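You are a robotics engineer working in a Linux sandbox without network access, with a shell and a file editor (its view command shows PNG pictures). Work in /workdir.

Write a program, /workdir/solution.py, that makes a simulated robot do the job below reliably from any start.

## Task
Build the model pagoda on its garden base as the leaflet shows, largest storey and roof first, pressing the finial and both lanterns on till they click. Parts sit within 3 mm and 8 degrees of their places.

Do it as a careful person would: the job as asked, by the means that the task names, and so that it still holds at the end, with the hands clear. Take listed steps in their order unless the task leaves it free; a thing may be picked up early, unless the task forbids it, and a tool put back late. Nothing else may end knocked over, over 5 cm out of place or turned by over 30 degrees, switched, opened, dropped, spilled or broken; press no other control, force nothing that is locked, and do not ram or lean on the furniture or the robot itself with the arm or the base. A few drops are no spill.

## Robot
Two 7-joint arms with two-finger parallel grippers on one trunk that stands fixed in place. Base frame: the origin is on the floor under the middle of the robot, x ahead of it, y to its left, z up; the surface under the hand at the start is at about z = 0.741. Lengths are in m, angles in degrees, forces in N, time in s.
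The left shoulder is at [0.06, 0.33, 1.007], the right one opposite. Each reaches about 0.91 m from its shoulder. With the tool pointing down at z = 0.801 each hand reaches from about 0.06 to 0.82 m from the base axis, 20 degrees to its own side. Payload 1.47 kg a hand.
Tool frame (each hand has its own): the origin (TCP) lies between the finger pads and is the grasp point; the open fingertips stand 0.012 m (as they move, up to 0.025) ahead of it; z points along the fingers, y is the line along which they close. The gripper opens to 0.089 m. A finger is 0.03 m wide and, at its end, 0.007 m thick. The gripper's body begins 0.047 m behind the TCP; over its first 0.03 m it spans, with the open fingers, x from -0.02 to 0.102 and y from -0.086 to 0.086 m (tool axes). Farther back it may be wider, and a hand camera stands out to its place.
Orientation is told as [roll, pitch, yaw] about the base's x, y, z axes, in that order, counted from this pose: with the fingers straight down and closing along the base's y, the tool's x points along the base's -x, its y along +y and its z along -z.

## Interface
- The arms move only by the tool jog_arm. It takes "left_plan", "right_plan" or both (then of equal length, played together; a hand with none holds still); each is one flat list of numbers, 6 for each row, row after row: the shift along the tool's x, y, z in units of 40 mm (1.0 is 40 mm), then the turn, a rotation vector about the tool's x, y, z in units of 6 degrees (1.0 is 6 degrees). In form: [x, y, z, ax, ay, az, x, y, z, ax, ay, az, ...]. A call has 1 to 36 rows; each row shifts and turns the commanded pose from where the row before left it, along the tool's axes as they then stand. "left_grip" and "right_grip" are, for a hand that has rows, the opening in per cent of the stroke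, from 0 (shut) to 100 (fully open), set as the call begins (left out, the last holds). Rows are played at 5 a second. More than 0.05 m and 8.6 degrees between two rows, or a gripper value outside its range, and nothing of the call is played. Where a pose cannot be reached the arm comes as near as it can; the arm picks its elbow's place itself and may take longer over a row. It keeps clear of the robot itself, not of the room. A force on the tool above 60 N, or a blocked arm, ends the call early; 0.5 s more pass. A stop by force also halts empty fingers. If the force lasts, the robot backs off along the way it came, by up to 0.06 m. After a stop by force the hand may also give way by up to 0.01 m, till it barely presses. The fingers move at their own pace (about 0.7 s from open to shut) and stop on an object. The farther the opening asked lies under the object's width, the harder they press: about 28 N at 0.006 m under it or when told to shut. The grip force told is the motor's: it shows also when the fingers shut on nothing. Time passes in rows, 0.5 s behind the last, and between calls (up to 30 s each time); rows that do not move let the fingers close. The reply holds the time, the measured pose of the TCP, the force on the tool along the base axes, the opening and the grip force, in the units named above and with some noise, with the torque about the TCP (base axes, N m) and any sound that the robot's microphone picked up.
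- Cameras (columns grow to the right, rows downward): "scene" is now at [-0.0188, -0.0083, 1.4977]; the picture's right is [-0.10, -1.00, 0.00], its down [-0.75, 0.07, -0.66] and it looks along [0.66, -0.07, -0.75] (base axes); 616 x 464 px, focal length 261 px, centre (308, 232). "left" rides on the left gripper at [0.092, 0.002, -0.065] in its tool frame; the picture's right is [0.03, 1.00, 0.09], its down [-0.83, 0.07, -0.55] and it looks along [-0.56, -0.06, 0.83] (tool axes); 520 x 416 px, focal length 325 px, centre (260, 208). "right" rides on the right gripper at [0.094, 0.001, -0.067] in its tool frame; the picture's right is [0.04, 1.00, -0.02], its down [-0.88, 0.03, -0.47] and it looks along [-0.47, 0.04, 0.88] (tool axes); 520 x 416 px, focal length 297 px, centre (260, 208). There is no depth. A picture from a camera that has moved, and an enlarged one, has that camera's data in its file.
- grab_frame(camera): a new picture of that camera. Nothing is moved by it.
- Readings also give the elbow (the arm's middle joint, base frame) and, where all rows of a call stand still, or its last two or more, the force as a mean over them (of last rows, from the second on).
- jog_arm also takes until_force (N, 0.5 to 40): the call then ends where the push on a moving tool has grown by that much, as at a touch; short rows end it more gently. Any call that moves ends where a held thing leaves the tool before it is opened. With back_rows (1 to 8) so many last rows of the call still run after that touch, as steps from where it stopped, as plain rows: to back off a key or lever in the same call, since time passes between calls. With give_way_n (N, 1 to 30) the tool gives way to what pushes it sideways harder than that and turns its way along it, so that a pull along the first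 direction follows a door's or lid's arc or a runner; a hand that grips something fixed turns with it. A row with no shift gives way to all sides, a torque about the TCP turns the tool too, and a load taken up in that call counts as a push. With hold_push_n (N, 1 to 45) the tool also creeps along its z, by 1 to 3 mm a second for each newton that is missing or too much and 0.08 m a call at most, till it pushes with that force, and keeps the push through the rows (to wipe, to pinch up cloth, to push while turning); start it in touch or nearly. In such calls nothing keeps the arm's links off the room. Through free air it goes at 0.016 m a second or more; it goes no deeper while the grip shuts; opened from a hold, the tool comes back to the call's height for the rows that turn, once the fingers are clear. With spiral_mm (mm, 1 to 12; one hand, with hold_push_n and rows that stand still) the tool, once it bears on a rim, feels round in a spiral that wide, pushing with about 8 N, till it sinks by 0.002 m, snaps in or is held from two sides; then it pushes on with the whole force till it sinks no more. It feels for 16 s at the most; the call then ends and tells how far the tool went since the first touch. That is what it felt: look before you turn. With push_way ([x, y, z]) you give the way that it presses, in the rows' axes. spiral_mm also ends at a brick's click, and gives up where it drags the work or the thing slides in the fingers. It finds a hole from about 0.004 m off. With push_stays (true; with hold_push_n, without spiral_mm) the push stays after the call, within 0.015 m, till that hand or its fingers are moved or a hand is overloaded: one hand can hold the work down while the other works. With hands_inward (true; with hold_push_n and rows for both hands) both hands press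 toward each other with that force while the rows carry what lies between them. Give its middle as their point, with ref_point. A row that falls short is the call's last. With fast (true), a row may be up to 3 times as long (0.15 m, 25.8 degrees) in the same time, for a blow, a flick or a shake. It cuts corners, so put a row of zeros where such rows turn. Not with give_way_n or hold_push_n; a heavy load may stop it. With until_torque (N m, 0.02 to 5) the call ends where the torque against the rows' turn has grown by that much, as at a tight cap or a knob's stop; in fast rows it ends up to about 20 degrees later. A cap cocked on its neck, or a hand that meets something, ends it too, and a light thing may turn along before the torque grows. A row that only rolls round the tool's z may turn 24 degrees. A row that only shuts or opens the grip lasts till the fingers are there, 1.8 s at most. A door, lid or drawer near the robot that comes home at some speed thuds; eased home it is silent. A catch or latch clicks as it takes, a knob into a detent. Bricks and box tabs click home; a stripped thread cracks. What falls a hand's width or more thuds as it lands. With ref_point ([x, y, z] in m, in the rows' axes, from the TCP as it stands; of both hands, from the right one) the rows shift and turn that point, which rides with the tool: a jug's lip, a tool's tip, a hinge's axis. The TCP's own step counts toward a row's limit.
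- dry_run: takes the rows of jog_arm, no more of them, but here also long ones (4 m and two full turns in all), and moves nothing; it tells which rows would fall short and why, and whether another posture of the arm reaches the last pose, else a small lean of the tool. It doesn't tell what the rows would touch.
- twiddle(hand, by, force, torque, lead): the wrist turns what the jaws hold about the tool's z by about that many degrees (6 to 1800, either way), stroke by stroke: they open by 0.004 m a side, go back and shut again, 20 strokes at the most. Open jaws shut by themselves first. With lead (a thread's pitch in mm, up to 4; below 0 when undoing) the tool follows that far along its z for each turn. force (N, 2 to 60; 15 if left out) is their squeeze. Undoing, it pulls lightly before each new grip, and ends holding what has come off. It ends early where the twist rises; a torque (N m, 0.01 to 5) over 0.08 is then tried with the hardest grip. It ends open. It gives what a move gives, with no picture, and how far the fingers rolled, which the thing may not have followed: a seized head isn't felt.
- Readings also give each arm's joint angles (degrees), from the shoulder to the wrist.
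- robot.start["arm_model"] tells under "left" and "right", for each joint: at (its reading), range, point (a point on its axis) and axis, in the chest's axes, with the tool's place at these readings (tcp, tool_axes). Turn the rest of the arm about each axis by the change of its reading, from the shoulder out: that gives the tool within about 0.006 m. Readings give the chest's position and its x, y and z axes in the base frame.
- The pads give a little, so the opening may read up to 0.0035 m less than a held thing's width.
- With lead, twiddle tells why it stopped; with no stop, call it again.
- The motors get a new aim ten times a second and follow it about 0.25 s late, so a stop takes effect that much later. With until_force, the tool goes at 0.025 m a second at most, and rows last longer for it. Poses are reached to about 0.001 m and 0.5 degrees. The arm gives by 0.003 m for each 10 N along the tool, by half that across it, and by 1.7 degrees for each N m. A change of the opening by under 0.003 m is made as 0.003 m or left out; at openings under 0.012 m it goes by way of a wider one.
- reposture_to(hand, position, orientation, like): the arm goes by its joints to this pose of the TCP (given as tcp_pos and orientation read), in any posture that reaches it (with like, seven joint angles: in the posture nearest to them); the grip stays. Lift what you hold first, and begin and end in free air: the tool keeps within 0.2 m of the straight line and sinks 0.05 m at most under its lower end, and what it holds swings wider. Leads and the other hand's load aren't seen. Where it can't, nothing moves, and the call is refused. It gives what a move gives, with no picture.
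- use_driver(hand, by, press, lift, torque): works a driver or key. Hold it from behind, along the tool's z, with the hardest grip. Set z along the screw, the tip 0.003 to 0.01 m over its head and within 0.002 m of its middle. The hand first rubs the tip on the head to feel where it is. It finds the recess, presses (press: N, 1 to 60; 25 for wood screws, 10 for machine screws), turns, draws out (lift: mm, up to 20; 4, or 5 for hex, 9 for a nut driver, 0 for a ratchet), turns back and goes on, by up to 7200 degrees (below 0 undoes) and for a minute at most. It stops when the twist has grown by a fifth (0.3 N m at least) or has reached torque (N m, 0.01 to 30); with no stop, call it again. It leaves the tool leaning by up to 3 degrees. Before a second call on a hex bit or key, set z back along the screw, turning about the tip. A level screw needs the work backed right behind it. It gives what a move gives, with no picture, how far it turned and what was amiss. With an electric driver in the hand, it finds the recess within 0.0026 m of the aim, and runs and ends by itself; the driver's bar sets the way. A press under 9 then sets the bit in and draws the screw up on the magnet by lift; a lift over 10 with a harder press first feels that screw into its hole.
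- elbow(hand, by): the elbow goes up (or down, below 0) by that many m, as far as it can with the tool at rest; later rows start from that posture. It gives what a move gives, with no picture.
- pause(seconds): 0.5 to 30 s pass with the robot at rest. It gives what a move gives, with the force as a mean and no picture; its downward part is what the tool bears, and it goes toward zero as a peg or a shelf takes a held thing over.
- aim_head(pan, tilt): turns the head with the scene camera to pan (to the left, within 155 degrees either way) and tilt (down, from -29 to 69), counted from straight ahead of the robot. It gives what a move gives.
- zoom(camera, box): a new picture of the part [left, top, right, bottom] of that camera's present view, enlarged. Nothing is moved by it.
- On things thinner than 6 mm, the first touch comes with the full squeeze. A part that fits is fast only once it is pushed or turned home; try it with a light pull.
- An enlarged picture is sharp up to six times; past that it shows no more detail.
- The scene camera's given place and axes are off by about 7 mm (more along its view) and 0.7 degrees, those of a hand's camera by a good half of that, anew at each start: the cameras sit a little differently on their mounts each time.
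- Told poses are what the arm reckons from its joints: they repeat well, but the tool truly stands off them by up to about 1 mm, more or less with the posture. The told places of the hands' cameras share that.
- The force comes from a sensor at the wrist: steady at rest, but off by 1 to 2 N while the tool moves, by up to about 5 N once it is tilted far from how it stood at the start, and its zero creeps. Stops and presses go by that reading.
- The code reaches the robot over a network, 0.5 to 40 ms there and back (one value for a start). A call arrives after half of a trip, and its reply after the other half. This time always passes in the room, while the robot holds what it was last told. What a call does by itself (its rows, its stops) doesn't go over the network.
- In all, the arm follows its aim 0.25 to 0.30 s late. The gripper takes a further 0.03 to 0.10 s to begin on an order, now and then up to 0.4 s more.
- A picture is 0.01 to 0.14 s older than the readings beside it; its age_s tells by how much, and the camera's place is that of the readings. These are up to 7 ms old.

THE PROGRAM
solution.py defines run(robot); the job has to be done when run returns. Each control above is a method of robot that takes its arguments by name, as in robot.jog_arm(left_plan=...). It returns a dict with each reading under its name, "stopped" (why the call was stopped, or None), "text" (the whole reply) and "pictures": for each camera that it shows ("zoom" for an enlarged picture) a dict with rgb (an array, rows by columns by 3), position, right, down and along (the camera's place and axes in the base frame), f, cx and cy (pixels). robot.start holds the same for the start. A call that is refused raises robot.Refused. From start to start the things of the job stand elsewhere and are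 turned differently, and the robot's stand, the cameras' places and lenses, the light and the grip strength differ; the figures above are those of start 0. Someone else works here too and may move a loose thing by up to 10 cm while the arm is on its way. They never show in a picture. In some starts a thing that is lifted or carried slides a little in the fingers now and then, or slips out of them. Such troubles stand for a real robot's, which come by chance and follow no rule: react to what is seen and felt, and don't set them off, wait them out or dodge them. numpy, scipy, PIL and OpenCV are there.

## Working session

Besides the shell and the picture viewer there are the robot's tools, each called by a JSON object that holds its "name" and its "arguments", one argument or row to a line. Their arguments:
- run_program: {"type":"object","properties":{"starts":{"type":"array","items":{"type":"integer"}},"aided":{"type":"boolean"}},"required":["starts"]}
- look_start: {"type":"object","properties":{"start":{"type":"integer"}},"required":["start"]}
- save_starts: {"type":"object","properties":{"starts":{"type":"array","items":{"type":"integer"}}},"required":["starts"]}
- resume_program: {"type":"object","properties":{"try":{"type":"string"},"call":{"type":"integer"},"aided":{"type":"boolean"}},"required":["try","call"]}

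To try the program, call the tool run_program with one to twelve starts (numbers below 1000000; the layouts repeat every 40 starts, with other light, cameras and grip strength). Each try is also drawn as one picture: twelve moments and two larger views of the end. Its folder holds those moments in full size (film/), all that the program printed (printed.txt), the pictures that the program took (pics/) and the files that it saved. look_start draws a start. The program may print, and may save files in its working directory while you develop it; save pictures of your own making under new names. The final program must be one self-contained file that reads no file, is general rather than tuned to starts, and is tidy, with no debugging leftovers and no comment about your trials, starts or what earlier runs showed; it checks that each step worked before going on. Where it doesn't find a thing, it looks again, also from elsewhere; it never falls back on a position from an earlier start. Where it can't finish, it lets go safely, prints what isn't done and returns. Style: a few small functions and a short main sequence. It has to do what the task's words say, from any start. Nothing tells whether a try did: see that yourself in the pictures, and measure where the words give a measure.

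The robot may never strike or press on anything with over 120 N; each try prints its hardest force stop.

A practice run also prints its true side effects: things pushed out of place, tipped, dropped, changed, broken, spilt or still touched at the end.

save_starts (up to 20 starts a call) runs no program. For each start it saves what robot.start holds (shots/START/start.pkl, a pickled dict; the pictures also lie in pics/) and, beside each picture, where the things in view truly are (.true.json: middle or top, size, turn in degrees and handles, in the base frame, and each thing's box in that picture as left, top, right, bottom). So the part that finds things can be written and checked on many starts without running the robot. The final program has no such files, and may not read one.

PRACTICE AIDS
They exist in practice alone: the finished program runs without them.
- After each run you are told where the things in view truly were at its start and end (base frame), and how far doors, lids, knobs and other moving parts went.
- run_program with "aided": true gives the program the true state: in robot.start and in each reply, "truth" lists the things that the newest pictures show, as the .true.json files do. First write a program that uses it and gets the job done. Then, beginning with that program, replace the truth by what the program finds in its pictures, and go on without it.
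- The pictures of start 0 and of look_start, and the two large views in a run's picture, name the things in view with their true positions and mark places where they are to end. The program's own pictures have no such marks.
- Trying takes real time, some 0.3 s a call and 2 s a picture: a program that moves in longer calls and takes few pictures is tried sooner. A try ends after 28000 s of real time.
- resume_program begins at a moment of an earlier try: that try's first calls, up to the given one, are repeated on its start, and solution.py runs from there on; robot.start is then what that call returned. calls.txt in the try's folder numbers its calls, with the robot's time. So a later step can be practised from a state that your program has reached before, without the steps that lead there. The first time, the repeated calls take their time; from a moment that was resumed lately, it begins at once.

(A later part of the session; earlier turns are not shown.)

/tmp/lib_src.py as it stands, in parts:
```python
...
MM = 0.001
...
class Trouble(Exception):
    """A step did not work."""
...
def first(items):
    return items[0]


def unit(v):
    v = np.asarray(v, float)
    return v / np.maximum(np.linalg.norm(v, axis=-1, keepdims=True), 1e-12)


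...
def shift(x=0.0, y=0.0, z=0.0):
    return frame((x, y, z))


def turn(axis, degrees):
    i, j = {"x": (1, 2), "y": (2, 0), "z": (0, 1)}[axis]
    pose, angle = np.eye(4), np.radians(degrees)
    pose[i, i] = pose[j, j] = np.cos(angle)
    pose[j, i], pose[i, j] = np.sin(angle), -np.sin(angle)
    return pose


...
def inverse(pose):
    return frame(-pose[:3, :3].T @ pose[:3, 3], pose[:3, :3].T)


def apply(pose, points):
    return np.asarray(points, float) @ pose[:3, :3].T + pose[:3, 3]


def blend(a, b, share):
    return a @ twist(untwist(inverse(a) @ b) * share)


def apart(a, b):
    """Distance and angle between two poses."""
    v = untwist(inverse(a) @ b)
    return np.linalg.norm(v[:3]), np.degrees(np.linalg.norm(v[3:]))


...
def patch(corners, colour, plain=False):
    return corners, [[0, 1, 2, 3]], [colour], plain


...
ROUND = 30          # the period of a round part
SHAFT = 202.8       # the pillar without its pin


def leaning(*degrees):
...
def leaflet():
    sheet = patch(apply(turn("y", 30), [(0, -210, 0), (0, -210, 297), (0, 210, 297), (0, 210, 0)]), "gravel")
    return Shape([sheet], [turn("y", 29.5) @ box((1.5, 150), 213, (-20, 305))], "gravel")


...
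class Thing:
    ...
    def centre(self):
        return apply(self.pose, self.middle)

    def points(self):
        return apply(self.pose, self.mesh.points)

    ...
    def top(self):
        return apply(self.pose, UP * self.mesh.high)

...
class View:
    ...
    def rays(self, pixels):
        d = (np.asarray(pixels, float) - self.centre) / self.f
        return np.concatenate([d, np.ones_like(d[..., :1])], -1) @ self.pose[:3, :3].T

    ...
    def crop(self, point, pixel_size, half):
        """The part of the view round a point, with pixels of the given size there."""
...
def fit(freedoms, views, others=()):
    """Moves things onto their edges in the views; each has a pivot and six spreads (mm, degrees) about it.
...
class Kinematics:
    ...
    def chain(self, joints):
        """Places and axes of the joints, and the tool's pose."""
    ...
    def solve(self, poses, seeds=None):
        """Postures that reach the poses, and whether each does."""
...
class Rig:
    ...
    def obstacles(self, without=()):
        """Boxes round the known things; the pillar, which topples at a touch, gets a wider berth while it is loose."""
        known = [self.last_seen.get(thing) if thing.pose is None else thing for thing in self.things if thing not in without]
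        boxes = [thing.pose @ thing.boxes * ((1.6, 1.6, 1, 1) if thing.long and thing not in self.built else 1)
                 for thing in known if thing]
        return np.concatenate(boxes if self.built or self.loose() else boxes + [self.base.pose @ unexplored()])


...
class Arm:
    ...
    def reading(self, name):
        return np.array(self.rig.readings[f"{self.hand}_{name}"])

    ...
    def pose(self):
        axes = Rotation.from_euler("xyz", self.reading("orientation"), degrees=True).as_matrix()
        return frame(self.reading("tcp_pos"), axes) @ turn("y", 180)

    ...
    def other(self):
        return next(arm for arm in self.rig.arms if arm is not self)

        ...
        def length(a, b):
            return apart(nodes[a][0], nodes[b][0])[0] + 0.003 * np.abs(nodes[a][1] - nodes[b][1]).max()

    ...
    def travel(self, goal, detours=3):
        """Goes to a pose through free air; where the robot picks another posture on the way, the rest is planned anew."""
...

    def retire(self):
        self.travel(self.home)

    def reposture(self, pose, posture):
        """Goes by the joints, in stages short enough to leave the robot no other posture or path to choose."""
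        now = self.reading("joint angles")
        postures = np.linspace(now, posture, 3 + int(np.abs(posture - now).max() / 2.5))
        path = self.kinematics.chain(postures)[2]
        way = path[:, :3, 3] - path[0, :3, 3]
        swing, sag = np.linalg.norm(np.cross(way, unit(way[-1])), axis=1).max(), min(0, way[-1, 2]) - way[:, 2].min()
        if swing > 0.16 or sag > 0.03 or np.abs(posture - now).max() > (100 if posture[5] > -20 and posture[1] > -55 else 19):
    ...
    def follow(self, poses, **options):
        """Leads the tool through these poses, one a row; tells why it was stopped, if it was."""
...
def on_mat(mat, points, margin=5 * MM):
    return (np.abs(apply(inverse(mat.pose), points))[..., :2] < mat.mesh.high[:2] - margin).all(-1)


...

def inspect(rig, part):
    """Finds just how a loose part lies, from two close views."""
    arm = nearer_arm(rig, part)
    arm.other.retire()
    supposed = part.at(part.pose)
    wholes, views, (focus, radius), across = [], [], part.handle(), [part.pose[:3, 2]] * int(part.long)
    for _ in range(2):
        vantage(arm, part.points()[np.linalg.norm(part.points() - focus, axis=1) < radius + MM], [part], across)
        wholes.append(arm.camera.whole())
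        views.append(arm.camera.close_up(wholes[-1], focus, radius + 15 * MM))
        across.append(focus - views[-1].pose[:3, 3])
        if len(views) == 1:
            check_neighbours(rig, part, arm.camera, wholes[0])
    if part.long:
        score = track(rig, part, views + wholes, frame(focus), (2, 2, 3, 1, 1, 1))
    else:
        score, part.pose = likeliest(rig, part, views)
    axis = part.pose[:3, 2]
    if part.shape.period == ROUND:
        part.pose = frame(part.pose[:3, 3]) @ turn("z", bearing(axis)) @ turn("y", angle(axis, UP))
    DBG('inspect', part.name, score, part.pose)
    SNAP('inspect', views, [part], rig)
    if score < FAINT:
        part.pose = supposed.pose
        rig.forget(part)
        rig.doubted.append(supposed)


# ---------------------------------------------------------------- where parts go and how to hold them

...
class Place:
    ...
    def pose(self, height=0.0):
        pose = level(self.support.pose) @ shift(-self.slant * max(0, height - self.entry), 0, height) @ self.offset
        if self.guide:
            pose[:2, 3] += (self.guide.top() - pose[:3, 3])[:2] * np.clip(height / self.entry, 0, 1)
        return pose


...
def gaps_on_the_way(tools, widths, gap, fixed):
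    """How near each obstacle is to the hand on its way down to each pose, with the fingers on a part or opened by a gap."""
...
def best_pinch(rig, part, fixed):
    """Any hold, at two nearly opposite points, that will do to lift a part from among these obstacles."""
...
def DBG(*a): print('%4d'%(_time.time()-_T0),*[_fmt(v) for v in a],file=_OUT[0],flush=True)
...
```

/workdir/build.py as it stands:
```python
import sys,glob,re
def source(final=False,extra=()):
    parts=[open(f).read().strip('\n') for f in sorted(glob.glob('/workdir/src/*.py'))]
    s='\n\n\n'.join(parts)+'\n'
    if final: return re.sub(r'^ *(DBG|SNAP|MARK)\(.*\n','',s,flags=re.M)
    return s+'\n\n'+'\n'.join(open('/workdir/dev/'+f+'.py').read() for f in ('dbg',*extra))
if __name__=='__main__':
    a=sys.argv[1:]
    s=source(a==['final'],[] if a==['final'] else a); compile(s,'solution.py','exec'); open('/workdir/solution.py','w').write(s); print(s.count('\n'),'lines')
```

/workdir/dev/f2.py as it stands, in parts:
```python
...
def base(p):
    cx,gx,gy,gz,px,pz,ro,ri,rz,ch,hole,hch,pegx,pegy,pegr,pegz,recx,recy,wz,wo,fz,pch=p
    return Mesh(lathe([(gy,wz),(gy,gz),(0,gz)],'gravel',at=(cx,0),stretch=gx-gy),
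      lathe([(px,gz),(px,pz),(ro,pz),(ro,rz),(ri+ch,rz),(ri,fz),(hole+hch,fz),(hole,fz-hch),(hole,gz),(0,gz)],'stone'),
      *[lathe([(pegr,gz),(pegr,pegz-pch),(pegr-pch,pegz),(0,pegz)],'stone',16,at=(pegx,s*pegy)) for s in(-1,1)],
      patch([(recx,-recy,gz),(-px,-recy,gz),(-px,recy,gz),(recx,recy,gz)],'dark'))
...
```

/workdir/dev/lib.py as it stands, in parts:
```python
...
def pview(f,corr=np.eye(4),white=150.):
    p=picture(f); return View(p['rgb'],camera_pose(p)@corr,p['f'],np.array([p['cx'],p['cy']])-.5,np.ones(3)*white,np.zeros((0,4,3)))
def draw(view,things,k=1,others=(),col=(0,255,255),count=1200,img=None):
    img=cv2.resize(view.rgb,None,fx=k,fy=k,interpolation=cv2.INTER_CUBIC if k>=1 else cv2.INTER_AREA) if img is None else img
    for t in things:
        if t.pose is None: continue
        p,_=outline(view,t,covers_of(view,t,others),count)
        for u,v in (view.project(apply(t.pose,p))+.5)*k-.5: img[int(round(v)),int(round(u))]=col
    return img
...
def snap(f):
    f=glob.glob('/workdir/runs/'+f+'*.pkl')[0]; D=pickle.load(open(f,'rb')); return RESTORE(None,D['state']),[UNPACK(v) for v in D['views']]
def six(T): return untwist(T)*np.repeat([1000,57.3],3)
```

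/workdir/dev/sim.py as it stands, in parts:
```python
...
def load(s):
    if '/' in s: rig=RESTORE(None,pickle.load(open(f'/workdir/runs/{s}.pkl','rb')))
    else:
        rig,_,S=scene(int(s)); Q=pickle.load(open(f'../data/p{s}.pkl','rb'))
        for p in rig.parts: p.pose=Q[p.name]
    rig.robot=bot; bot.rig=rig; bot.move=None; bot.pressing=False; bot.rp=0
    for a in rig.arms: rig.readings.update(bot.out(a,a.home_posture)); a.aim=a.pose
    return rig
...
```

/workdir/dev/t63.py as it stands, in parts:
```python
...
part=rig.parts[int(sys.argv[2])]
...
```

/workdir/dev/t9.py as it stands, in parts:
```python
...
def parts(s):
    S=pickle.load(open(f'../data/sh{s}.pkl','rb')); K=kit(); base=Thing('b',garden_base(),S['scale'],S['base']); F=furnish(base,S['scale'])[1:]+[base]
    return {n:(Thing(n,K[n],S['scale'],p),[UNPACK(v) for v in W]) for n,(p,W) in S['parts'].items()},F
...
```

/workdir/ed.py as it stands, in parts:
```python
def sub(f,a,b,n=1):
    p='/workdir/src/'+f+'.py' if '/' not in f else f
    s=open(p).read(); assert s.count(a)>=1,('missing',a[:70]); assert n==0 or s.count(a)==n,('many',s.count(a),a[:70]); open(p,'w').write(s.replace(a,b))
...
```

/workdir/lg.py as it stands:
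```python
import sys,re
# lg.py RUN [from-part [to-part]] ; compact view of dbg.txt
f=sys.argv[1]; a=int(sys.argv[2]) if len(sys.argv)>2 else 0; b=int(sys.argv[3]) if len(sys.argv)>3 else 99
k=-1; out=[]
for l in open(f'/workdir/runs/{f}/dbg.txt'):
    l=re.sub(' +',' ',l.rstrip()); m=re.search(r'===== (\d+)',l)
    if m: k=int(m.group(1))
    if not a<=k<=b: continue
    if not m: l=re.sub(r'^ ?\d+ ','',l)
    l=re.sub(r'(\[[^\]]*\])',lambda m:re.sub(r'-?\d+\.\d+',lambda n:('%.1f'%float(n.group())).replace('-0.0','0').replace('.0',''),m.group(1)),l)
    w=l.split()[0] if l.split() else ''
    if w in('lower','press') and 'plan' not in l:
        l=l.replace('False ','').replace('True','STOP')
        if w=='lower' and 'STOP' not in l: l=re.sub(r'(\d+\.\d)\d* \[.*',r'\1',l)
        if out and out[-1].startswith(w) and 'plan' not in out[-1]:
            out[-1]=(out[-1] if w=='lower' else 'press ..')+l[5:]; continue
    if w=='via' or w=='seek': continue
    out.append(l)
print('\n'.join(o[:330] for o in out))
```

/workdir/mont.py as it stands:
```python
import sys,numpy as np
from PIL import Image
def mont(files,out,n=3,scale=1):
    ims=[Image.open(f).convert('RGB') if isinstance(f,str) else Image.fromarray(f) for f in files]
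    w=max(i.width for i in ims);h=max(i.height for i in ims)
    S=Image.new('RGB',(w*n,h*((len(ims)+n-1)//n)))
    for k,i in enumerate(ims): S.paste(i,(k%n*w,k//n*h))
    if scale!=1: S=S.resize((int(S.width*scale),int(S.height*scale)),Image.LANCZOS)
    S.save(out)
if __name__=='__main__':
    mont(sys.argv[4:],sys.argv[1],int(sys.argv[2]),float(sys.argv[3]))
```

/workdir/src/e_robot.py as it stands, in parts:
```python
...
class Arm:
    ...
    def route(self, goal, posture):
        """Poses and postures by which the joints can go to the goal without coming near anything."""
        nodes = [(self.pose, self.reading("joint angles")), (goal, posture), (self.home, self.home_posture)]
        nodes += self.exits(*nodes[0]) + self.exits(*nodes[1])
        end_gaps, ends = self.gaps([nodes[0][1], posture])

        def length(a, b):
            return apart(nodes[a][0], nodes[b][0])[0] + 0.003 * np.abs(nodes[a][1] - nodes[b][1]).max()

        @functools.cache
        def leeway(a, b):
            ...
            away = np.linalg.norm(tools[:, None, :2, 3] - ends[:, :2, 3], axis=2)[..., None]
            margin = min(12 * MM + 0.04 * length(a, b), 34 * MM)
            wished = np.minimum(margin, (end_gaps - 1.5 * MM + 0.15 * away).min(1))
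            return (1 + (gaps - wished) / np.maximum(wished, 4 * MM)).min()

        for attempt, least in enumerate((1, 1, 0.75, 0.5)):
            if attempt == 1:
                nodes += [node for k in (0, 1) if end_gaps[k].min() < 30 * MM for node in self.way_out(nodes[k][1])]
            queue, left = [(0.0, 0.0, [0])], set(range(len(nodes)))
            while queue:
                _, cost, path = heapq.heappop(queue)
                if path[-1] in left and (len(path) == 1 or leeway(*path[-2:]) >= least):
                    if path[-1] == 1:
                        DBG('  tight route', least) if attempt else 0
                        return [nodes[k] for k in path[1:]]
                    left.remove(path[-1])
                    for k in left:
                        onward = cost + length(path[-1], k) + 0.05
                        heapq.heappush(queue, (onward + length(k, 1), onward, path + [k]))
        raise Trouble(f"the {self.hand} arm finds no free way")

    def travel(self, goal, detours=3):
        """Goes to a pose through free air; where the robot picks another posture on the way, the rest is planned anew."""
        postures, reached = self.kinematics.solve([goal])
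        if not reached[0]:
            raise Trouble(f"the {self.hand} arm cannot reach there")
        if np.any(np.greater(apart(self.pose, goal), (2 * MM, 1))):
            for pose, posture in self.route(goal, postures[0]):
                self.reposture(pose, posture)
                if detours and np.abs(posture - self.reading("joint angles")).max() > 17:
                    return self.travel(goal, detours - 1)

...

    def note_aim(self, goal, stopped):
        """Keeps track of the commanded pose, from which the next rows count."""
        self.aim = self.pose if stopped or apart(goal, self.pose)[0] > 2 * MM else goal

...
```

```bash
cd /workdir/dev && cat > t7.py <<'E'
from lib import *
def hue(v):
    v=copy.copy(v); v.__dict__.pop('tones',None)
    v.rgb=np.uint8(v.rgb/(v.rgb.max(2,keepdims=True)+1.0)*min(v.white.max(),255)); return v
ims=[]
for r in sorted(glob.glob('/workdir/runs/04[56]_start*')):
    n=r.split('/')[-1]
    try: rig,V=snap(n+'/s001')
    except Exception: continue
    B=inverse(rig.mat.pose)
    f=[x for x in sorted(glob.glob(r+'/pics/*scene.png'))]
    s=rig.leaflet; old=B@s.pose
    H=pview(f[2],rig.head.correction)
    views=[hue(v) for v in V]+[hue(H)]*2
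    s.pose=rig.mat.pose@shift(0.154,old[1,3]-0.001,-0.001)@turn('y',-2)
    for _ in range(3): fit([(s,s.pose,(5,5,0.01,0.01,3,0.2))],views,rig.things)
    P=B@s.pose
    print(n,f[2][-14:],'scale %.3f'%(rig.base.mm*1000),'old',old[:3,3]*1000,'new',six(P))
    if n.split('start')[1] in('48','49','50','54'):
        c=H.crop(s.centre(),1.0*MM,300); ims.append(draw(c,[s],1,rig.things,count=500,col=(255,0,0)))
        c=V[2].crop(s.pose[:3,3],0.8*MM,300); ims.append(draw(c,[s],1,rig.things,count=500,col=(255,0,0)))
mont(ims,'../pics/m.png',4,1)
E
python3 t7.py
```

```text
045_start42 1030_scene.png scale 1.025 old [ 144.55  -229.879   -2.999] new [ 153.287 -231.468   -1.023   -0.002    0.117   -0.233]
045_start47 1011_scene.png scale 0.973 old [ 144.344 -230.696   -3.   ] new [ 153.561 -232.524   -1.006    0.003    0.397   -0.575]
045_start55 1032_scene.png scale 0.997 old [ 145.563 -229.994   -3.002] new [ 154.511 -232.117   -0.982   -0.005   -0.27    -0.075]
045_start57 1023_scene.png scale 1.008 old [ 144.469 -229.042   -3.002] new [ 153.442 -231.289   -1.022   -0.001    0.089   -0.376]
045_start58 /117_scene.png scale 1.026 old [ 143.006 -229.134   -3.   ] new [ 153.468 -230.767   -1.018   -0.005   -0.221    0.031]
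045_start59 1045_scene.png scale 1.007 old [ 144.692 -229.479   -2.999] new [ 154.001 -232.22    -1.       0.002    0.166   -0.335]
045_start61 /118_scene.png scale 1.011 old [ 136.765 -259.441   -2.982] new [ 152.661 -258.579   -1.033   -0.006   -1.151    0.661]
045_start62 /116_scene.png scale 1.035 old [ 142.26  -247.452   -2.994] new [ 152.178 -248.254   -1.133   -0.012   -5.13     0.178]
045_start63 1010_scene.png scale 0.994 old [ 142.686 -250.383   -2.997] new [ 152.068 -253.054   -1.071   -0.006   -0.428    0.44 ]
045_start64 /115_scene.png scale 0.962 old [ 144.826 -230.132   -3.001] new [ 153.997 -231.765   -1.002   -0.001   -0.015   -0.065]
045_start71 /117_scene.png scale 1.022 old [ 144.555 -229.546   -3.   ] new [ 153.505 -231.127   -1.005    0.002    0.283   -0.451]
045_start74 1091_scene.png scale 1.017 old [ 142.511 -229.274   -2.997] new [ 153.604 -232.188   -1.016    0.002   -0.173   -0.31 ]
046_start103 /103_scene.png scale 0.993 old [ 142.519 -250.394   -2.999] new [ 152.21  -253.983   -1.071   -0.005    0.401    0.321]
046_start114 1245_scene.png scale 1.014 old [ 144.775 -229.537   -3.   ] new [ 153.193 -230.208   -1.028   -0.002   -2.771   -0.018]
046_start43 1143_scene.png scale 1.027 old [ 144.263 -229.962   -2.999] new [ 153.282 -232.046   -1.024   -0.009   -0.899    0.037]
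046_start46 /107_scene.png scale 0.979 old [ 144.554 -229.888   -2.997] new [ 151.586 -230.751   -1.099    0.006    0.555   -0.72 ]
046_start48 /118_scene.png scale 1.001 old [ 138.015 -229.151   -2.996] new [ 150.612 -230.284   -1.147   -0.01    -4.217    0.189]
046_start49 /105_scene.png scale 1.000 old [ 136.342 -231.037   -2.996] new [ 146.819 -232.224   -1.133   -0.003   -0.637    0.133]
046_start50 1118_scene.png scale 0.995 old [ 135.765 -290.168   -3.025] new [ 149.572 -296.256   -1.059   -0.005    0.687    0.755]
046_start51 /118_scene.png scale 0.966 old [ 146.548 -229.247   -2.999] new [ 153.741 -231.338   -1.008   -0.001    0.019   -0.284]
046_start53 /109_scene.png scale 0.975 old [ 144.578 -229.982   -2.998] new [ 153.499 -231.514   -1.009    0.002   -0.263   -0.358]
046_start54 /123_scene.png scale 0.993 old [ 143.531 -228.915   -2.998] new [ 155.232 -231.565   -0.96    -0.001   -0.053    0.04 ]
046_start87 1026_scene.png scale 0.973 old [ 146.469 -231.247   -3.001] new [ 153.568 -232.403   -1.014    0.001   -0.343   -0.24 ]
```

View /workdir/pics/m.png

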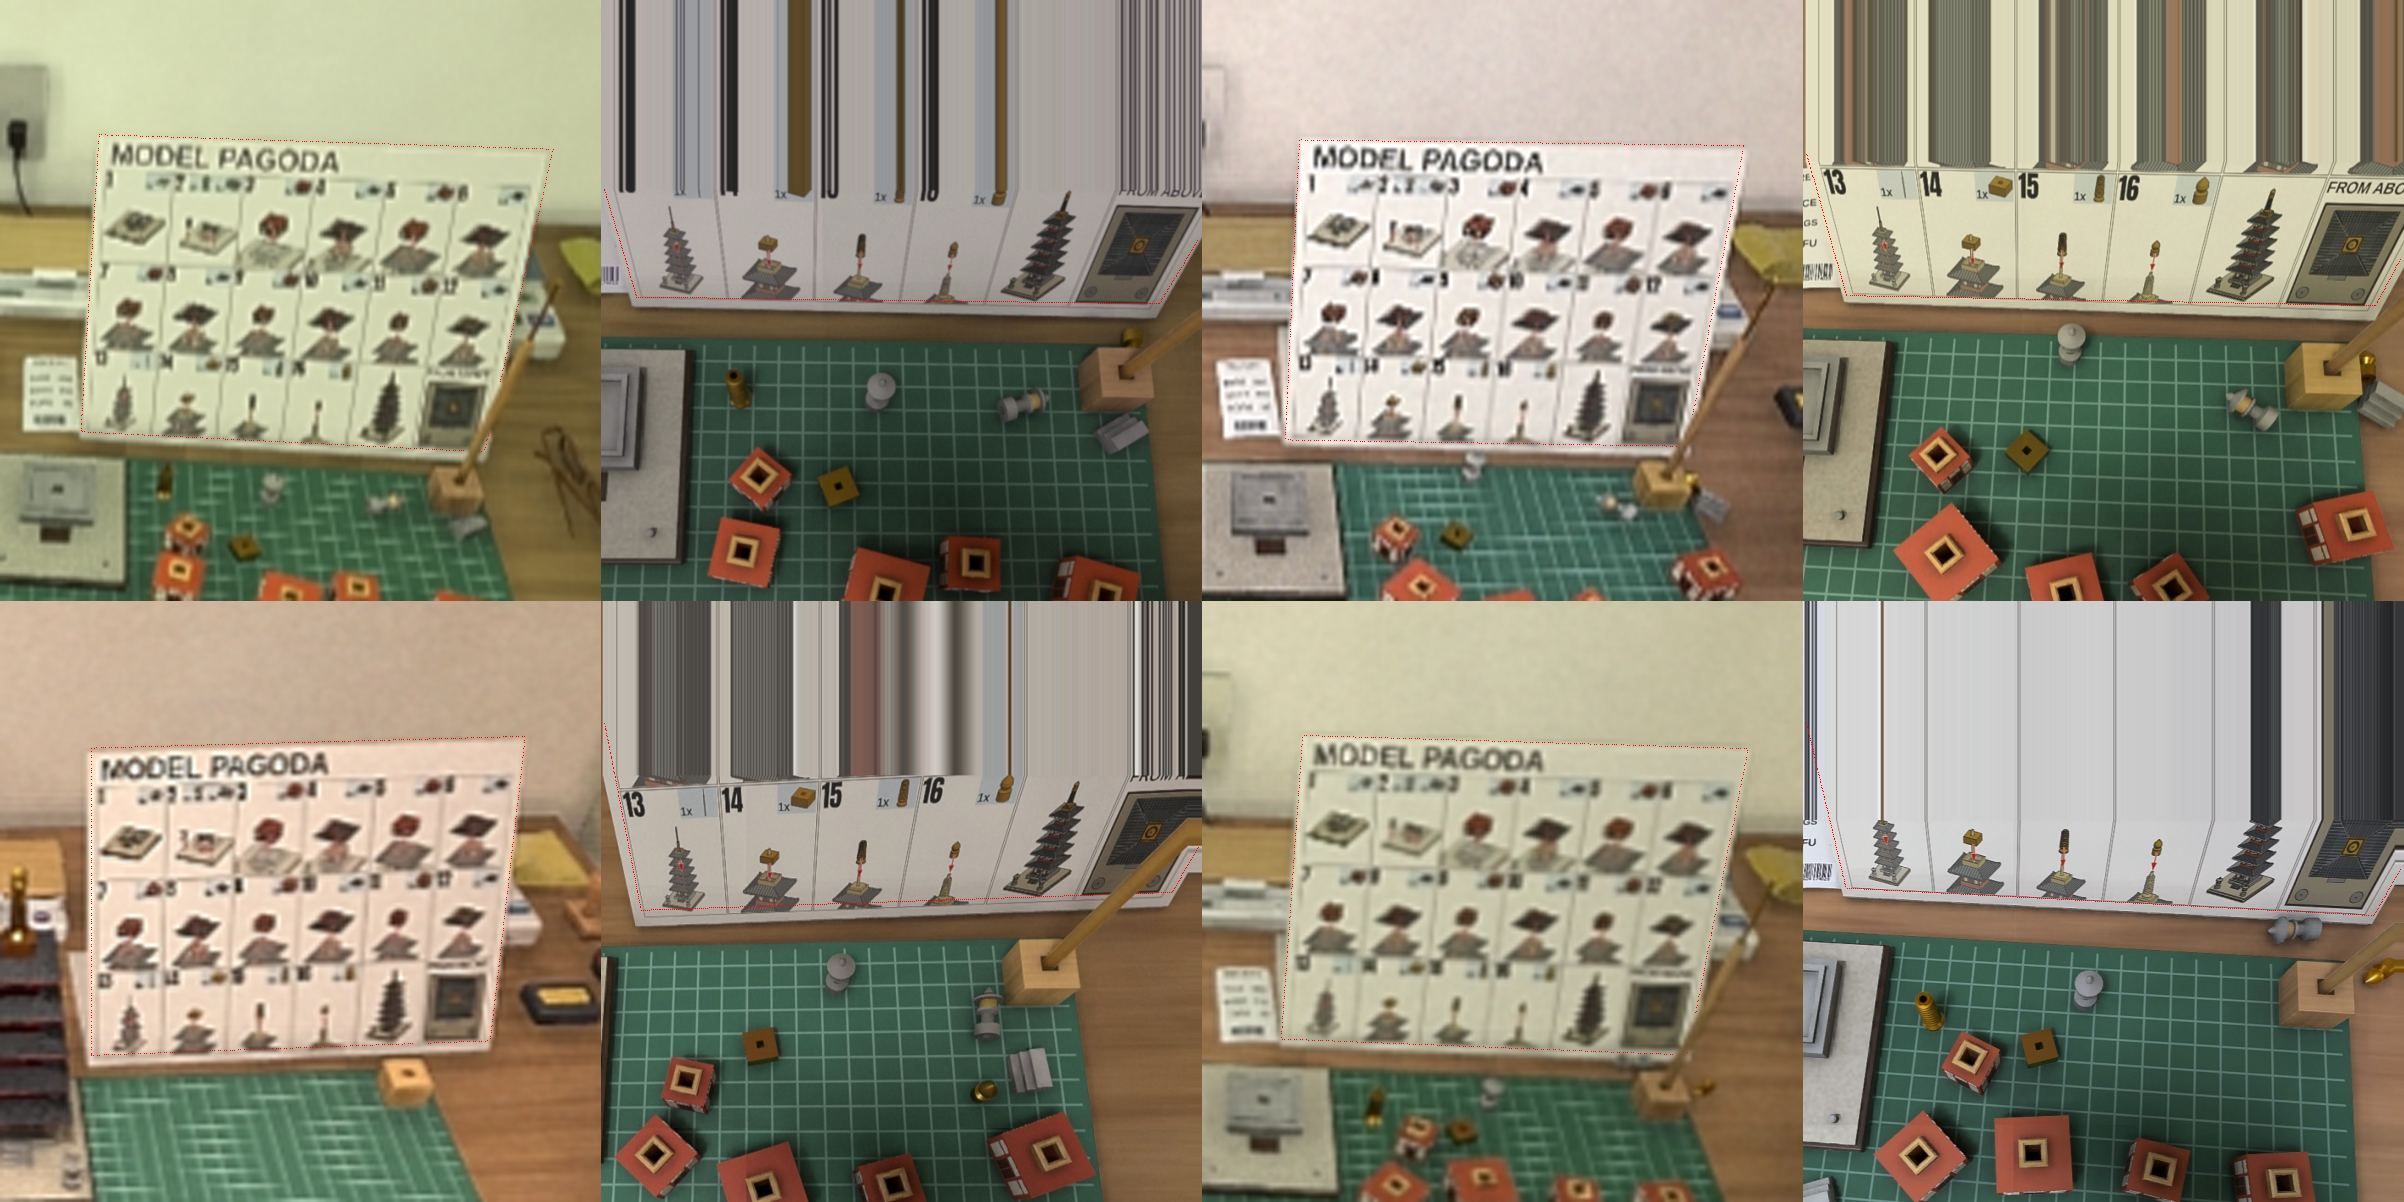

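```bash
cd /workdir/dev && cat > t6.py <<'E'
from lib import *
ims=[]
for s in ('s009','s011','s013','s015'):
    rig,V=snap('046_start54/'+s)
    ims+=[draw(v,[rig.parts[1],rig.leaflet,rig.mat],1,rig.things,count=500) for v in V]
mont(ims,'../pics/m.png',4,1)
E
python3 t6.py; cd ..; python3 lg.py 046_start54 | grep -a -n "nudge\|trial\|inspect right\|down\|rescue" | cut -c1-200 | head -50
```

```text
7:down [0.1 -0.2 0.7 0.4 -2.9 -2.1]
15:down [0 0.2 0.4 -3.6 1.8 5.5]
21:inspect right lantern 0.526 <754.5 -506.4 757.4 y94.8 t86.0>
23:trial inf room -1.298 37.972
24:trial inf room -1.407 37.959
25:trial 8.123 room 0.425 [-39.7 18]
26:rescue [inf inf 8.1]
27:nudge right lantern 8.123 <736.5 -531.6 776.1 y-48.6 t140.6> [1 18 0]
30:down [-0.1 0.1 -0.5 -6.1 0.4 -0.1]
31:nudged [1.3 17.9 0.1] [-2.9 0.8 0.4]
32:inspect right lantern 0.468 <756.9 -498.9 758.1 y90.1 t87.2>
34:trial inf room -2.016 38.226
35:trial inf room -0.923 38.140
36:trial 2.988 room 3.168 [-31.7 81]
37:rescue [inf inf 3]
38:nudge right lantern 2.988 <741.7 -505.2 780.7 y-160.0 t137.9> [4.4 80.9 0]
40:down [0.6 -0.5 -0.5 0.3 2.6 -0.3]
41:nudged [2.4 28.2 -0.7] [1.3 1.4 0.8]
42:inspect right lantern 0.484 <758.2 -475.1 758.0 y90.7 t87.2>
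44:trial inf room -0.586 38.322
45:trial 3.257 room 0.775 38.308
46:trial 2.735 room 3.163 [-36.8 81]
47:rescue [inf inf 2.7]
48:nudge right lantern 2.735 <743.3 -483.6 780.0 y-159.7 t134.4> [4.4 80.9 0]
50:down [0.1 -0.1 0.1 2.1 -0.1 3.1]
51:nudged [1.7 72.2 -1.6] [1.6 1.1 0.3]
52:inspect right lantern 0.432 <762.5 -410.1 758.1 y80.7 t87.1>
54:trial inf room -0.713 37.989
55:trial 3.234 room 0.465 37.545
56:trial inf room -4.662 [-25.5 18]
57:rescue [inf inf inf]
59:inspect right lantern 0.447 <762.4 -410.1 757.8 y80.6 t87.1>
63:trial inf room -0.821 38.280
64:trial 3.332 room 0.401 38.303
65:trial inf room -4.995 [-25.5 18]
66:rescue [inf inf inf]
68:inspect right lantern 0.440 <762.5 -409.9 757.9 y80.6 t87.0>
72:trial inf room -1.037 38.007
73:trial 3.393 room 0.386 38.302
74:trial inf room -4.761 [-25.5 18]
75:rescue [inf inf inf]
77:inspect right lantern 0.427 <762.3 -410.1 757.7 y80.6 t87.0>
81:trial inf room -0.491 38.298
82:trial 3.306 room 0.428 38.302
83:trial inf room -5.044 [-25.5 18]
84:rescue [inf inf inf]
86:inspect right lantern 0.421 <762.7 -410.2 757.8 y80.6 t87.1>
90:trial inf room -0.981 38.289
91:trial inf room 0.247 38.279
92:trial inf room -4.798 [-25.5 18]
```

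View /workdir/pics/m.png

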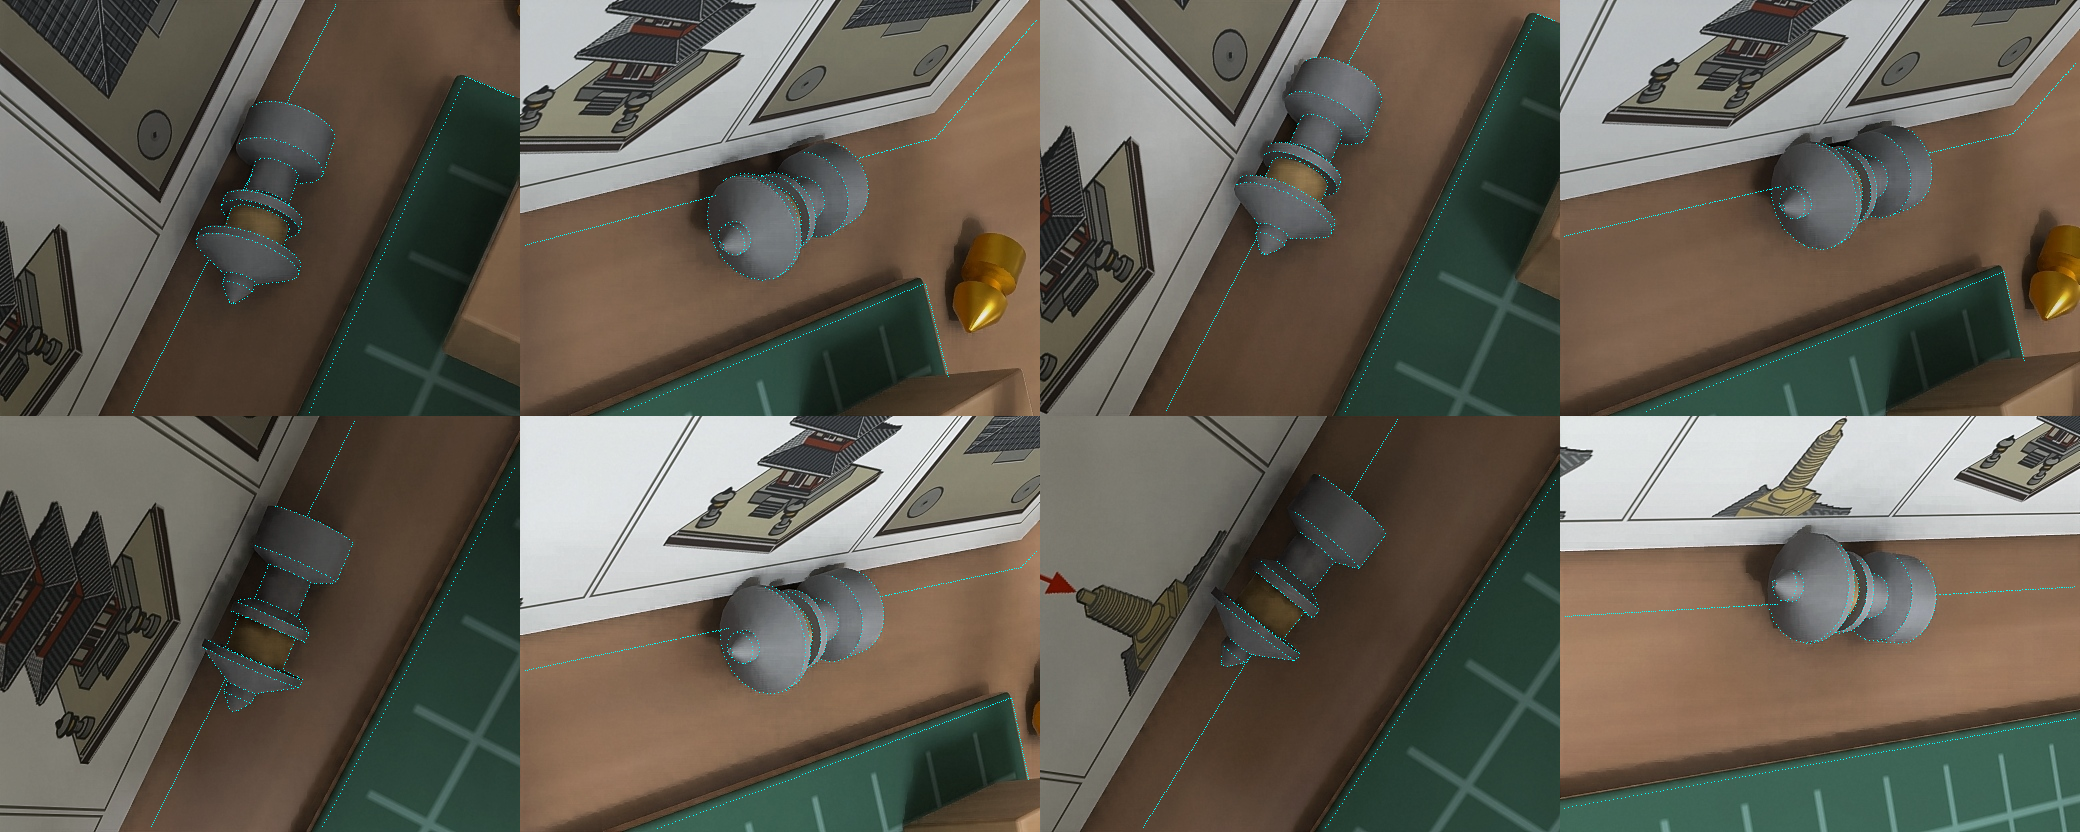

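```bash
cd /workdir/dev && cat > t6.py <<'E'
from lib import *
for s,L in dict(s009=[[[97,415],[309,0]],[[0,212],[413,113]]],s011=[[[88,415],[303,0]],[[0,199],[452,105]]],s013=[[[112,415],[316,0]],[[0,211],[500,117]]],s015=[[[38,415],[303,0]],[[0,134],[519,114]]]).items():
    rig,V=snap('046_start54/'+s); B=inverse(rig.mat.pose); pl=[]
    for v,l in zip(V,L):
        r=v.rays(np.array(l)); n=unit(np.cross(*r)); pl.append((n,n@v.pose[:3,3]))
    d=unit(np.cross(pl[0][0],pl[1][0])); p=np.linalg.solve([pl[0][0],pl[1][0],d],[pl[0][1],pl[1][1],d@rig.parts[1].centre()])
    print(s,apply(B,p)*1000,B[:3,:3]@d,'lantern max x',apply(B,rig.parts[1].points())[:,0].max()*1000)
E
python3 t6.py; cd ..; python3 -c "
import pickle
for t in pickle.load(open('runs/046_start54/endtruth.pkl','rb')) or []: print(t['name'],t['centre'],t.get('yaw'),t.get('size'))
" | grep -i "leaf\|card\|instr\|board"; grep -a -i "leaflet" runs/046_start54/moves.txt runs/046_start54/printed.txt | head
```

```text
s009 [ 148.313 -376.203   -2.471] [-0.002  0.999  0.048] lantern max x 147.91772591335794
s011 [ 148.95  -368.666   -0.474] [-0.002  1.    -0.026] lantern max x 149.8975620637595
s013 [ 151.185 -340.315  -15.611] [-0.022  0.971  0.238] lantern max x 149.96366326592104
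s015 [ 148.531 -257.378   30.489] [-0.106 -0.775  0.624] lantern max x 155.14357095769805
```

```bash
cd /workdir && cat ed.py && cat > /tmp/e1.py <<'E'
from ed import *
sub('h_look','''def inspect(rig, part):
''','''def true_leaflet(rig, part):
    """Notes that the leaflet stands farther back than it was taken to, if a part would else reach through its sheet."""
    x, y, z = apply(inverse(rig.leaflet.pose @ LEAFLET_LEAN), part.points()).T
    if x.min() < 0:
        depth = x[(np.abs(y) < rig.leaflet.mesh.high[1] - 10 * MM) & (z > 0)].max(initial=0)
        rig.leaflet.pose = rig.leaflet.pose @ shift(min(depth, 8 * MM))


def inspect(rig, part):
''',1)
sub('h_look','''        rig.doubted.append(supposed)
''','''        rig.doubted.append(supposed)
    else:
        true_leaflet(rig, part)
''',1)
sub('b_shapes','''    sheet = patch(apply(turn("y", 30), [''','''    sheet = patch(apply(LEAFLET_LEAN, [''',1)
sub('b_shapes','''SHAFT = 202.8       # the pillar without its pin
''','''SHAFT = 202.8       # the pillar without its pin
LEAFLET_LEAN = turn("y", 30)
''',1)
sub('e_robot','''    def retire(self):
        self.travel(self.home)
''','''    def retire(self):
        """Goes home; if there is no way, the other arm goes home first."""
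        try:
            self.travel(self.home)
        except Trouble:
            if self.other.load:
                raise
            self.other.travel(self.other.home)
            self.travel(self.home)
''',1)
E
PYTHONPATH=. python3 /tmp/e1.py; cd dev; cat > t5.py <<'E'
from lib import *
from lib import _fmt
F=sorted(glob.glob('/workdir/runs/046_start54/*inspect_rightlantern.pkl'))
for f in F[:5]:
    rig,V=snap('046_start54/'+f.split('/')[-1][:4]); part=rig.parts[1]
    true_leaflet(rig,part)
    names=[t.name for t in rig.things for _ in range(len(t.boxes)) if (t.pose is not None or t in rig.last_seen) and t is not part]
    fixed=rig.obstacles([part])
    M=inverse(rig.mat.pose)
    print('lantern',apply(M,part.pose[:3,3])*1000,apply(M,part.top())*1000,'leaflet',apply(M,rig.leaflet.pose[:3,3])*1000)
    m=best_pinch(rig,part,fixed); T=part.pose@m.tool
    g=gaps_on_the_way(T[None],m.width,2*MM,fixed)[0]
    print(m.cost,(M@T)[:3,2],(M@T)[:3,0],[(names[k],round(g[k]*1000,1)) for k in np.argsort(g)[:3]])
E
python3 t5.py; cat sim.py t63.py
```

```text
def sub(f,a,b,n=1):
    p='/workdir/src/'+f+'.py' if '/' not in f else f
    s=open(p).read(); assert s.count(a)>=1,('missing',a[:70]); assert n==0 or s.count(a)==n,('many',s.count(a),a[:70]); open(p,'w').write(s.replace(a,b))
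def between(f,a,b,new):
    p='/workdir/src/'+f+'.py' if '/' not in f else f
    s=open(p).read(); i=s.index(a); j=s.index(b,i+1) if b else len(s); open(p,'w').write(s[:i]+new+s[j:])
lantern [ 139.488 -394.81     0.239] [ 134.384 -358.031    2.851] leaflet [ 147.378 -228.927   -2.998]
   4   trial inf room -0.418 20.016
inf [ 0.269 -0.585 -0.765] [ 0.228  0.81  -0.54 ] [('mat', np.float64(-0.4)), ('leaflet', np.float64(-0.2)), ('desk', np.float64(0.4))]
lantern [ 141.409 -387.179    0.954] [ 139.345 -350.06     2.817] leaflet [ 148.743 -228.932   -2.998]
   8   trial 2.882 room 1.470 38.115
2.882246402601195 [ 0.038 -0.266 -0.963] [-0.987 -0.159  0.005] [('leaflet', np.float64(1.5)), ('desk', np.float64(1.5)), ('pillar', np.float64(1.6))]
lantern [ 141.48  -363.391    0.907] [ 139.008 -326.296    2.749] leaflet [ 148.753 -228.932   -2.998]
  12   trial 1.969 room 1.298 38.320
1.9694001068157116 [ 0.009 -0.164 -0.986] [-0.995 -0.104  0.009] [('leaflet', np.float64(1.3)), ('desk', np.float64(1.3)), ('mat', np.float64(1.6))]
lantern [ 142.211 -298.249    0.999] [ 146.261 -261.296    2.903] leaflet [ 151.53  -228.941   -2.998]
  17   trial 0.860 room 4.001 38.298
0.8602637786185717 [ 0.83  -0.028 -0.557] [0.556 0.11  0.824] [('desk', np.float64(4.0)), ('leaflet', np.float64(4.0)), ('desk', np.float64(10.0))]
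lantern [ 142.185 -298.213    0.758] [ 146.271 -261.265    2.672] leaflet [ 151.53  -228.941   -2.998]
  21   trial 0.904 room 4.390 38.009
0.9040190660590048 [ 0.846 -0.014 -0.532] [0.532 0.002 0.847] [('desk', np.float64(4.4)), ('leaflet', np.float64(4.5)), ('desk', np.float64(10.0))]
# kinematic rehearsal: perfect sight, no physics.  python3 sim.py LAYOUT|RUN/state00 ...
import warnings; warnings.simplefilter("ignore")
import lib,os
from t7 import *
G=lib.__dict__
class Bot:
    class Refused(Exception): pass
    n=0
    def out(s,arm,q,width=None):
        T=arm.kinematics.chain([q])[2][0]; h=arm.hand; s.n+=1
        r={h+'_tcp_pos':T[:3,3],h+'_orientation':Rotation.from_matrix((T@turn('y',180))[:3,:3]).as_euler('xyz',degrees=True),h+'_joint angles':np.array(q),'stopped':None,'t':0}
        if width is not None: r[h+'_width']=width
        return r
    def reposture_to(s,hand,position,orientation,like): s.rp+=1; return s.out(s.rig.arms[HANDS.index(hand)],like)
    def jog_arm(s,**a):
        arm=[x for x in s.rig.arms if x.hand+'_plan' in a][0]; T=arm.aim; q=arm.reading('joint angles')
        rows=np.reshape(a[arm.hand+'_plan'],(-1,6))*np.repeat([.04,np.radians(6)],3)
        for r in rows: T=T@twist(r)
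        Q,ok=arm.kinematics.solve([T],q)
        if not ok[0]: print('   ROW FALLS SHORT',arm.hand,Q[0].round())
        w=a.get(arm.hand+'_grip'); w=None if w is None else w/100*OPEN
        for m in (s.move,s.move and s.move.onward):
            if w is not None and m and m.arm is arm and abs(w-max(0,m.width-.007))<1e-5: w=m.width
        r=s.out(arm,Q[0],w)
        if s.pressing and len(rows)==1: r['heard']='snap'
        return r
    def aim_head(s,**a): return dict(t=0)
    pause=aim_head
bot=Bot()
class V:
    def __init__(s,p): s.pose=p
Camera.whole=lambda c: V([a.pose@a.mount for a in c.rig.arms if a.camera is c][0] if c.name!='scene' else np.eye(4))
Camera.close_up=lambda c,w,*a:w
for n in ('settle','track','certainty','watch'): G[n]=lambda *a,**k:0.5
G['guess']=lambda rig,part,*a,**k:(0.5,part.pose)
for n in ('check_neighbours','check_model'): G[n]=lambda *a:None
_co,_pr,_va=carry_out,press,vantage
f=lambda T:'h%.0f t%.0f'%(bearing(np.cross(UP,T[:3,1])),np.degrees(np.arctan2(T[2,0],-T[2,2])))
def co(rig,m):
    bot.move=m; a,b=m.part.pose@m.tool,m.place.pose()@m.tool; mat=m.place.support is rig.mat
    if m.cost>float(os.environ.get('C',3.5)) or mat: print('  %s %s c%.1f w%.0f %s>%s %s'%(m.part.name,m.arm.hand[0],m.cost,m.width*1e3,f(a),f(b),'(mat)'*mat))
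    _co(rig,m)
def pr(rig,part):
    bot.pressing=True; bot.move=None
    try: _pr(rig,part)
    finally: bot.pressing=False
G['carry_out'],G['press']=co,pr
_D=DBG
def D(*a):
    if 'TROUBLE' in str(a[0]) or a[0] in('boxed in','nudge','  hand over','  tight route') or os.environ.get('V'): print('  ',*[lib._fmt(v) for v in a])
G['DBG']=D
def load(s):
    if '/' in s: rig=RESTORE(None,pickle.load(open(f'/workdir/runs/{s}.pkl','rb')))
    else:
        rig,_,S=scene(int(s)); Q=pickle.load(open(f'../data/p{s}.pkl','rb'))
        for p in rig.parts: p.pose=Q[p.name]
    rig.robot=bot; bot.rig=rig; bot.move=None; bot.pressing=False; bot.rp=0
    for a in rig.arms: rig.readings.update(bot.out(a,a.home_posture)); a.aim=a.pose
    return rig
if __name__=='__main__':
  for s in sys.argv[1:]:
    rig=load(s); print('layout',s); t=time.time()
    if not rig.built: clear_site(rig)
    for part,place in places(rig).items():
        if part in rig.built: continue
        try:
            if not any(w in part.name for w in os.environ.get('P','').split(',')):
                for a in rig.arms: rig.readings.update(bot.out(a,a.home_posture)); a.aim=a.pose
                part.pose=place.pose(); rig.built.append(part); continue
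            G['mount'](rig,part,0)
        except Trouble as e:
            print('  FAILED',part.name,e); part.pose=place.pose(); rig.built.append(part)
            for a in rig.arms: a.load=None; rig.readings.update(bot.out(a,a.home_posture)); a.aim=a.pose
    print('  repostures',bot.rp,'time %.0f'%(time.time()-t),flush=True)
from sim import *
os.environ['V']='1'
f=glob.glob('/workdir/runs/'+sys.argv[1]+'*.pkl')[0]; D=pickle.load(open(f,'rb')); pickle.dump(D.get('state',D),open('/workdir/runs/045_start63/tmp.pkl','wb'))
rig=load('045_start63/tmp')
part=rig.parts[int(sys.argv[2])]
G['mount'](rig,part,0); print('ok')
```

```bash
cd /workdir && ls bak; find . -name "t7*" | head; grep -l "from t7" dev/*.py; cat > /tmp/e2.py <<'E'
from ed import *
sub('e_robot','''                        onward = cost + length(path[-1], k) + 0.05
''','''                        onward = cost + length(path[-1], k) + tolls[k]
''',1)
sub('e_robot','''            queue, left = [(0.0, 0.0, [0])], set(range(len(nodes)))
''','''            tolls = [0.4 if self.load and not on_mat(self.rig.mat, pose[:3, 3]) else 0.05 for pose, _ in nodes]
            queue, left = [(0.0, 0.0, [0])], set(range(len(nodes)))
''',1)
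sub('e_robot','''        """Poses and postures by which the joints can go to the goal without coming near anything."""
''','''        """Poses and postures by which the joints can go to the goal without coming near anything;
        a load stays over the mat as far as possible."""
''',1)
sub('e_robot','''                self.reposture(pose, posture)
                if detours''','''                (self.carry if self.load else self.reposture)(pose, posture)
                if detours''',1)
sub('e_robot','''    def note_aim(self, goal, stopped):
''','''    def carry(self, pose, posture):
        """Takes the load along the joints' straight way at an even, gentle pace."""
        path = self.kinematics.chain(np.linspace(self.reading("joint angles"), posture, 300))[2]
        ends = inverse(path[0]) @ self.aim, inverse(path[-1]) @ pose
        run = np.cumsum([1e-6] + [np.divide(apart(a, b), (18 * MM, 6)).max() for a, b in zip(path, path[1:])])
        stops = np.searchsorted(run, np.linspace(0, run[-1], int(run[-1]) + 2)[1:])
        if stopped := self.follow([path[k] @ blend(*ends, run[k] / run[-1]) for k in stops] + [pose]):
            raise Trouble(f"the {self.hand} arm was stopped while carrying the {self.load.name}: {stopped}")
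        DBG('  carried', len(stops), apart(self.pose, pose)[0] * 1000, self.reading("joint angles") - posture)
        if apart(self.pose, pose)[0] > 2 * MM or np.abs(posture - self.reading("joint angles")).max() > 10:
            self.reposture(pose, posture)

    def note_aim(self, goal, stopped):
''',1)
E
PYTHONPATH=. python3 /tmp/e2.py; cat mk.py; cat dev/p7.py; grep -a -h -o "did not get where it should: .*" runs/*/dbg.txt | cut -c1-200 | sort | uniq -c | sort -rn | head
```

```text
src_0
src_1
src_10
src_11
src_12
src_13
src_2
src_3
src_4
src_5
src_6
src_7
src_8
src_9
./dev/t7.py
dev/hard.py
dev/sim.py
dev/t10.py
dev/t11.py
dev/u5.py
dev/w4.py
dev/why3.py
dev/x4.py
import sys,pickle
from build import source
upto=int(sys.argv[1]) if len(sys.argv)>1 else 99
res=[pickle.dumps(d.get('state',d)) for f in sys.argv[2:] for d in [pickle.load(open(f,'rb'))]]
import os
s=source(False,['m_main']+os.environ.get('X','').split())+'\nUPTO=%d\nRESUME=%r\n'%(upto,res); compile(s,'s','exec'); open('/workdir/solution.py','w').write(s)
for f,r in zip(sys.argv[2:],res): print(f,'call',pickle.loads(r)['calls'])
_DROPS={(.686,.101):(13,.5),(.646,.095):(6,.85),(.688,.039):(13,.8),(.672,-.003):(10,.7),(.64,-.038):(12,.9),(.684,.116):(9,.8),(.609,-.162):(13,.3),(.639,-.106):(14,.8),(.674,-.046):(15,.7),(.638,.056):(16,.7),(.633,.027):(11,.9),(.645,.056):(8,.6)}
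_travel=Arm.travel; _DROPPED=[]
def _dropping(self,goal,detours=3):
    rig=self.rig
    if self.load and not _DROPPED:
        k,u=_DROPS[min(_DROPS,key=lambda p:np.linalg.norm(rig.base.pose[:2,3]-p))]
        if self.load is rig.parts[k] and np.linalg.norm((goal@self.hold-rig.base.pose)[:2,3])<.02:
            mid=goal.copy(); mid[:2,3]+=(1-u)*(self.pose-goal)[:2,3]; _DROPPED.append(1)
            with contextlib.suppress(Trouble): _travel(self,mid)
            w=self.width; DBG('TROUBLE forced drop',self.load.pose); self.grip(w+14*MM); self.grip(max(0,w-7*MM))
            raise Trouble('dropped')
    return _travel(self,goal,detours)
Arm.travel=_dropping
      7 did not get where it should: stopped (right hand): the held thing left the tool; the commanded pose is now the measured one
      4 did not get where it should: stopped (left hand): the held thing left the tool; the commanded pose is now the measured one
      2 did not get where it should: None
      1 did not get where it should: stopped (right hand): the held thing left the tool; the commanded pose is now the measured one 6.000 <687.5 -201.0 844.6 y-19.6 t89.1>
      1 did not get where it should: stopped (right hand): the held thing left the tool; the commanded pose is now the measured one 34.300 <635.2 -6.7 942.6 y11.0 t0.3>
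      1 did not get where it should: stopped (right hand): the held thing left the tool; the commanded pose is now the measured one 32.000 <748.1 -63.2 851.9 y-125.9 t86.2>
      1 did not get where it should: stopped (right hand): the held thing left the tool; the commanded pose is now the measured one 30.500 <617.2 -168.8 832.2 y-16.3 t79.9>
      1 did not get where it should: stopped (right hand): the held thing left the tool; the commanded pose is now the measured one 28.700 <552.3 -76.0 956.4 y85.1 t0.2>
      1 did not get where it should: stopped (right hand): the held thing left the tool; the commanded pose is now the measured one 12.600 <531.4 31.1 827.8 y122.0 t0.3>
      1 did not get where it should: stopped (right hand): the held thing left the tool; the commanded pose is now the measured one 0.000 <612.8 -60.6 995.4 y53.9 t0.7>
```

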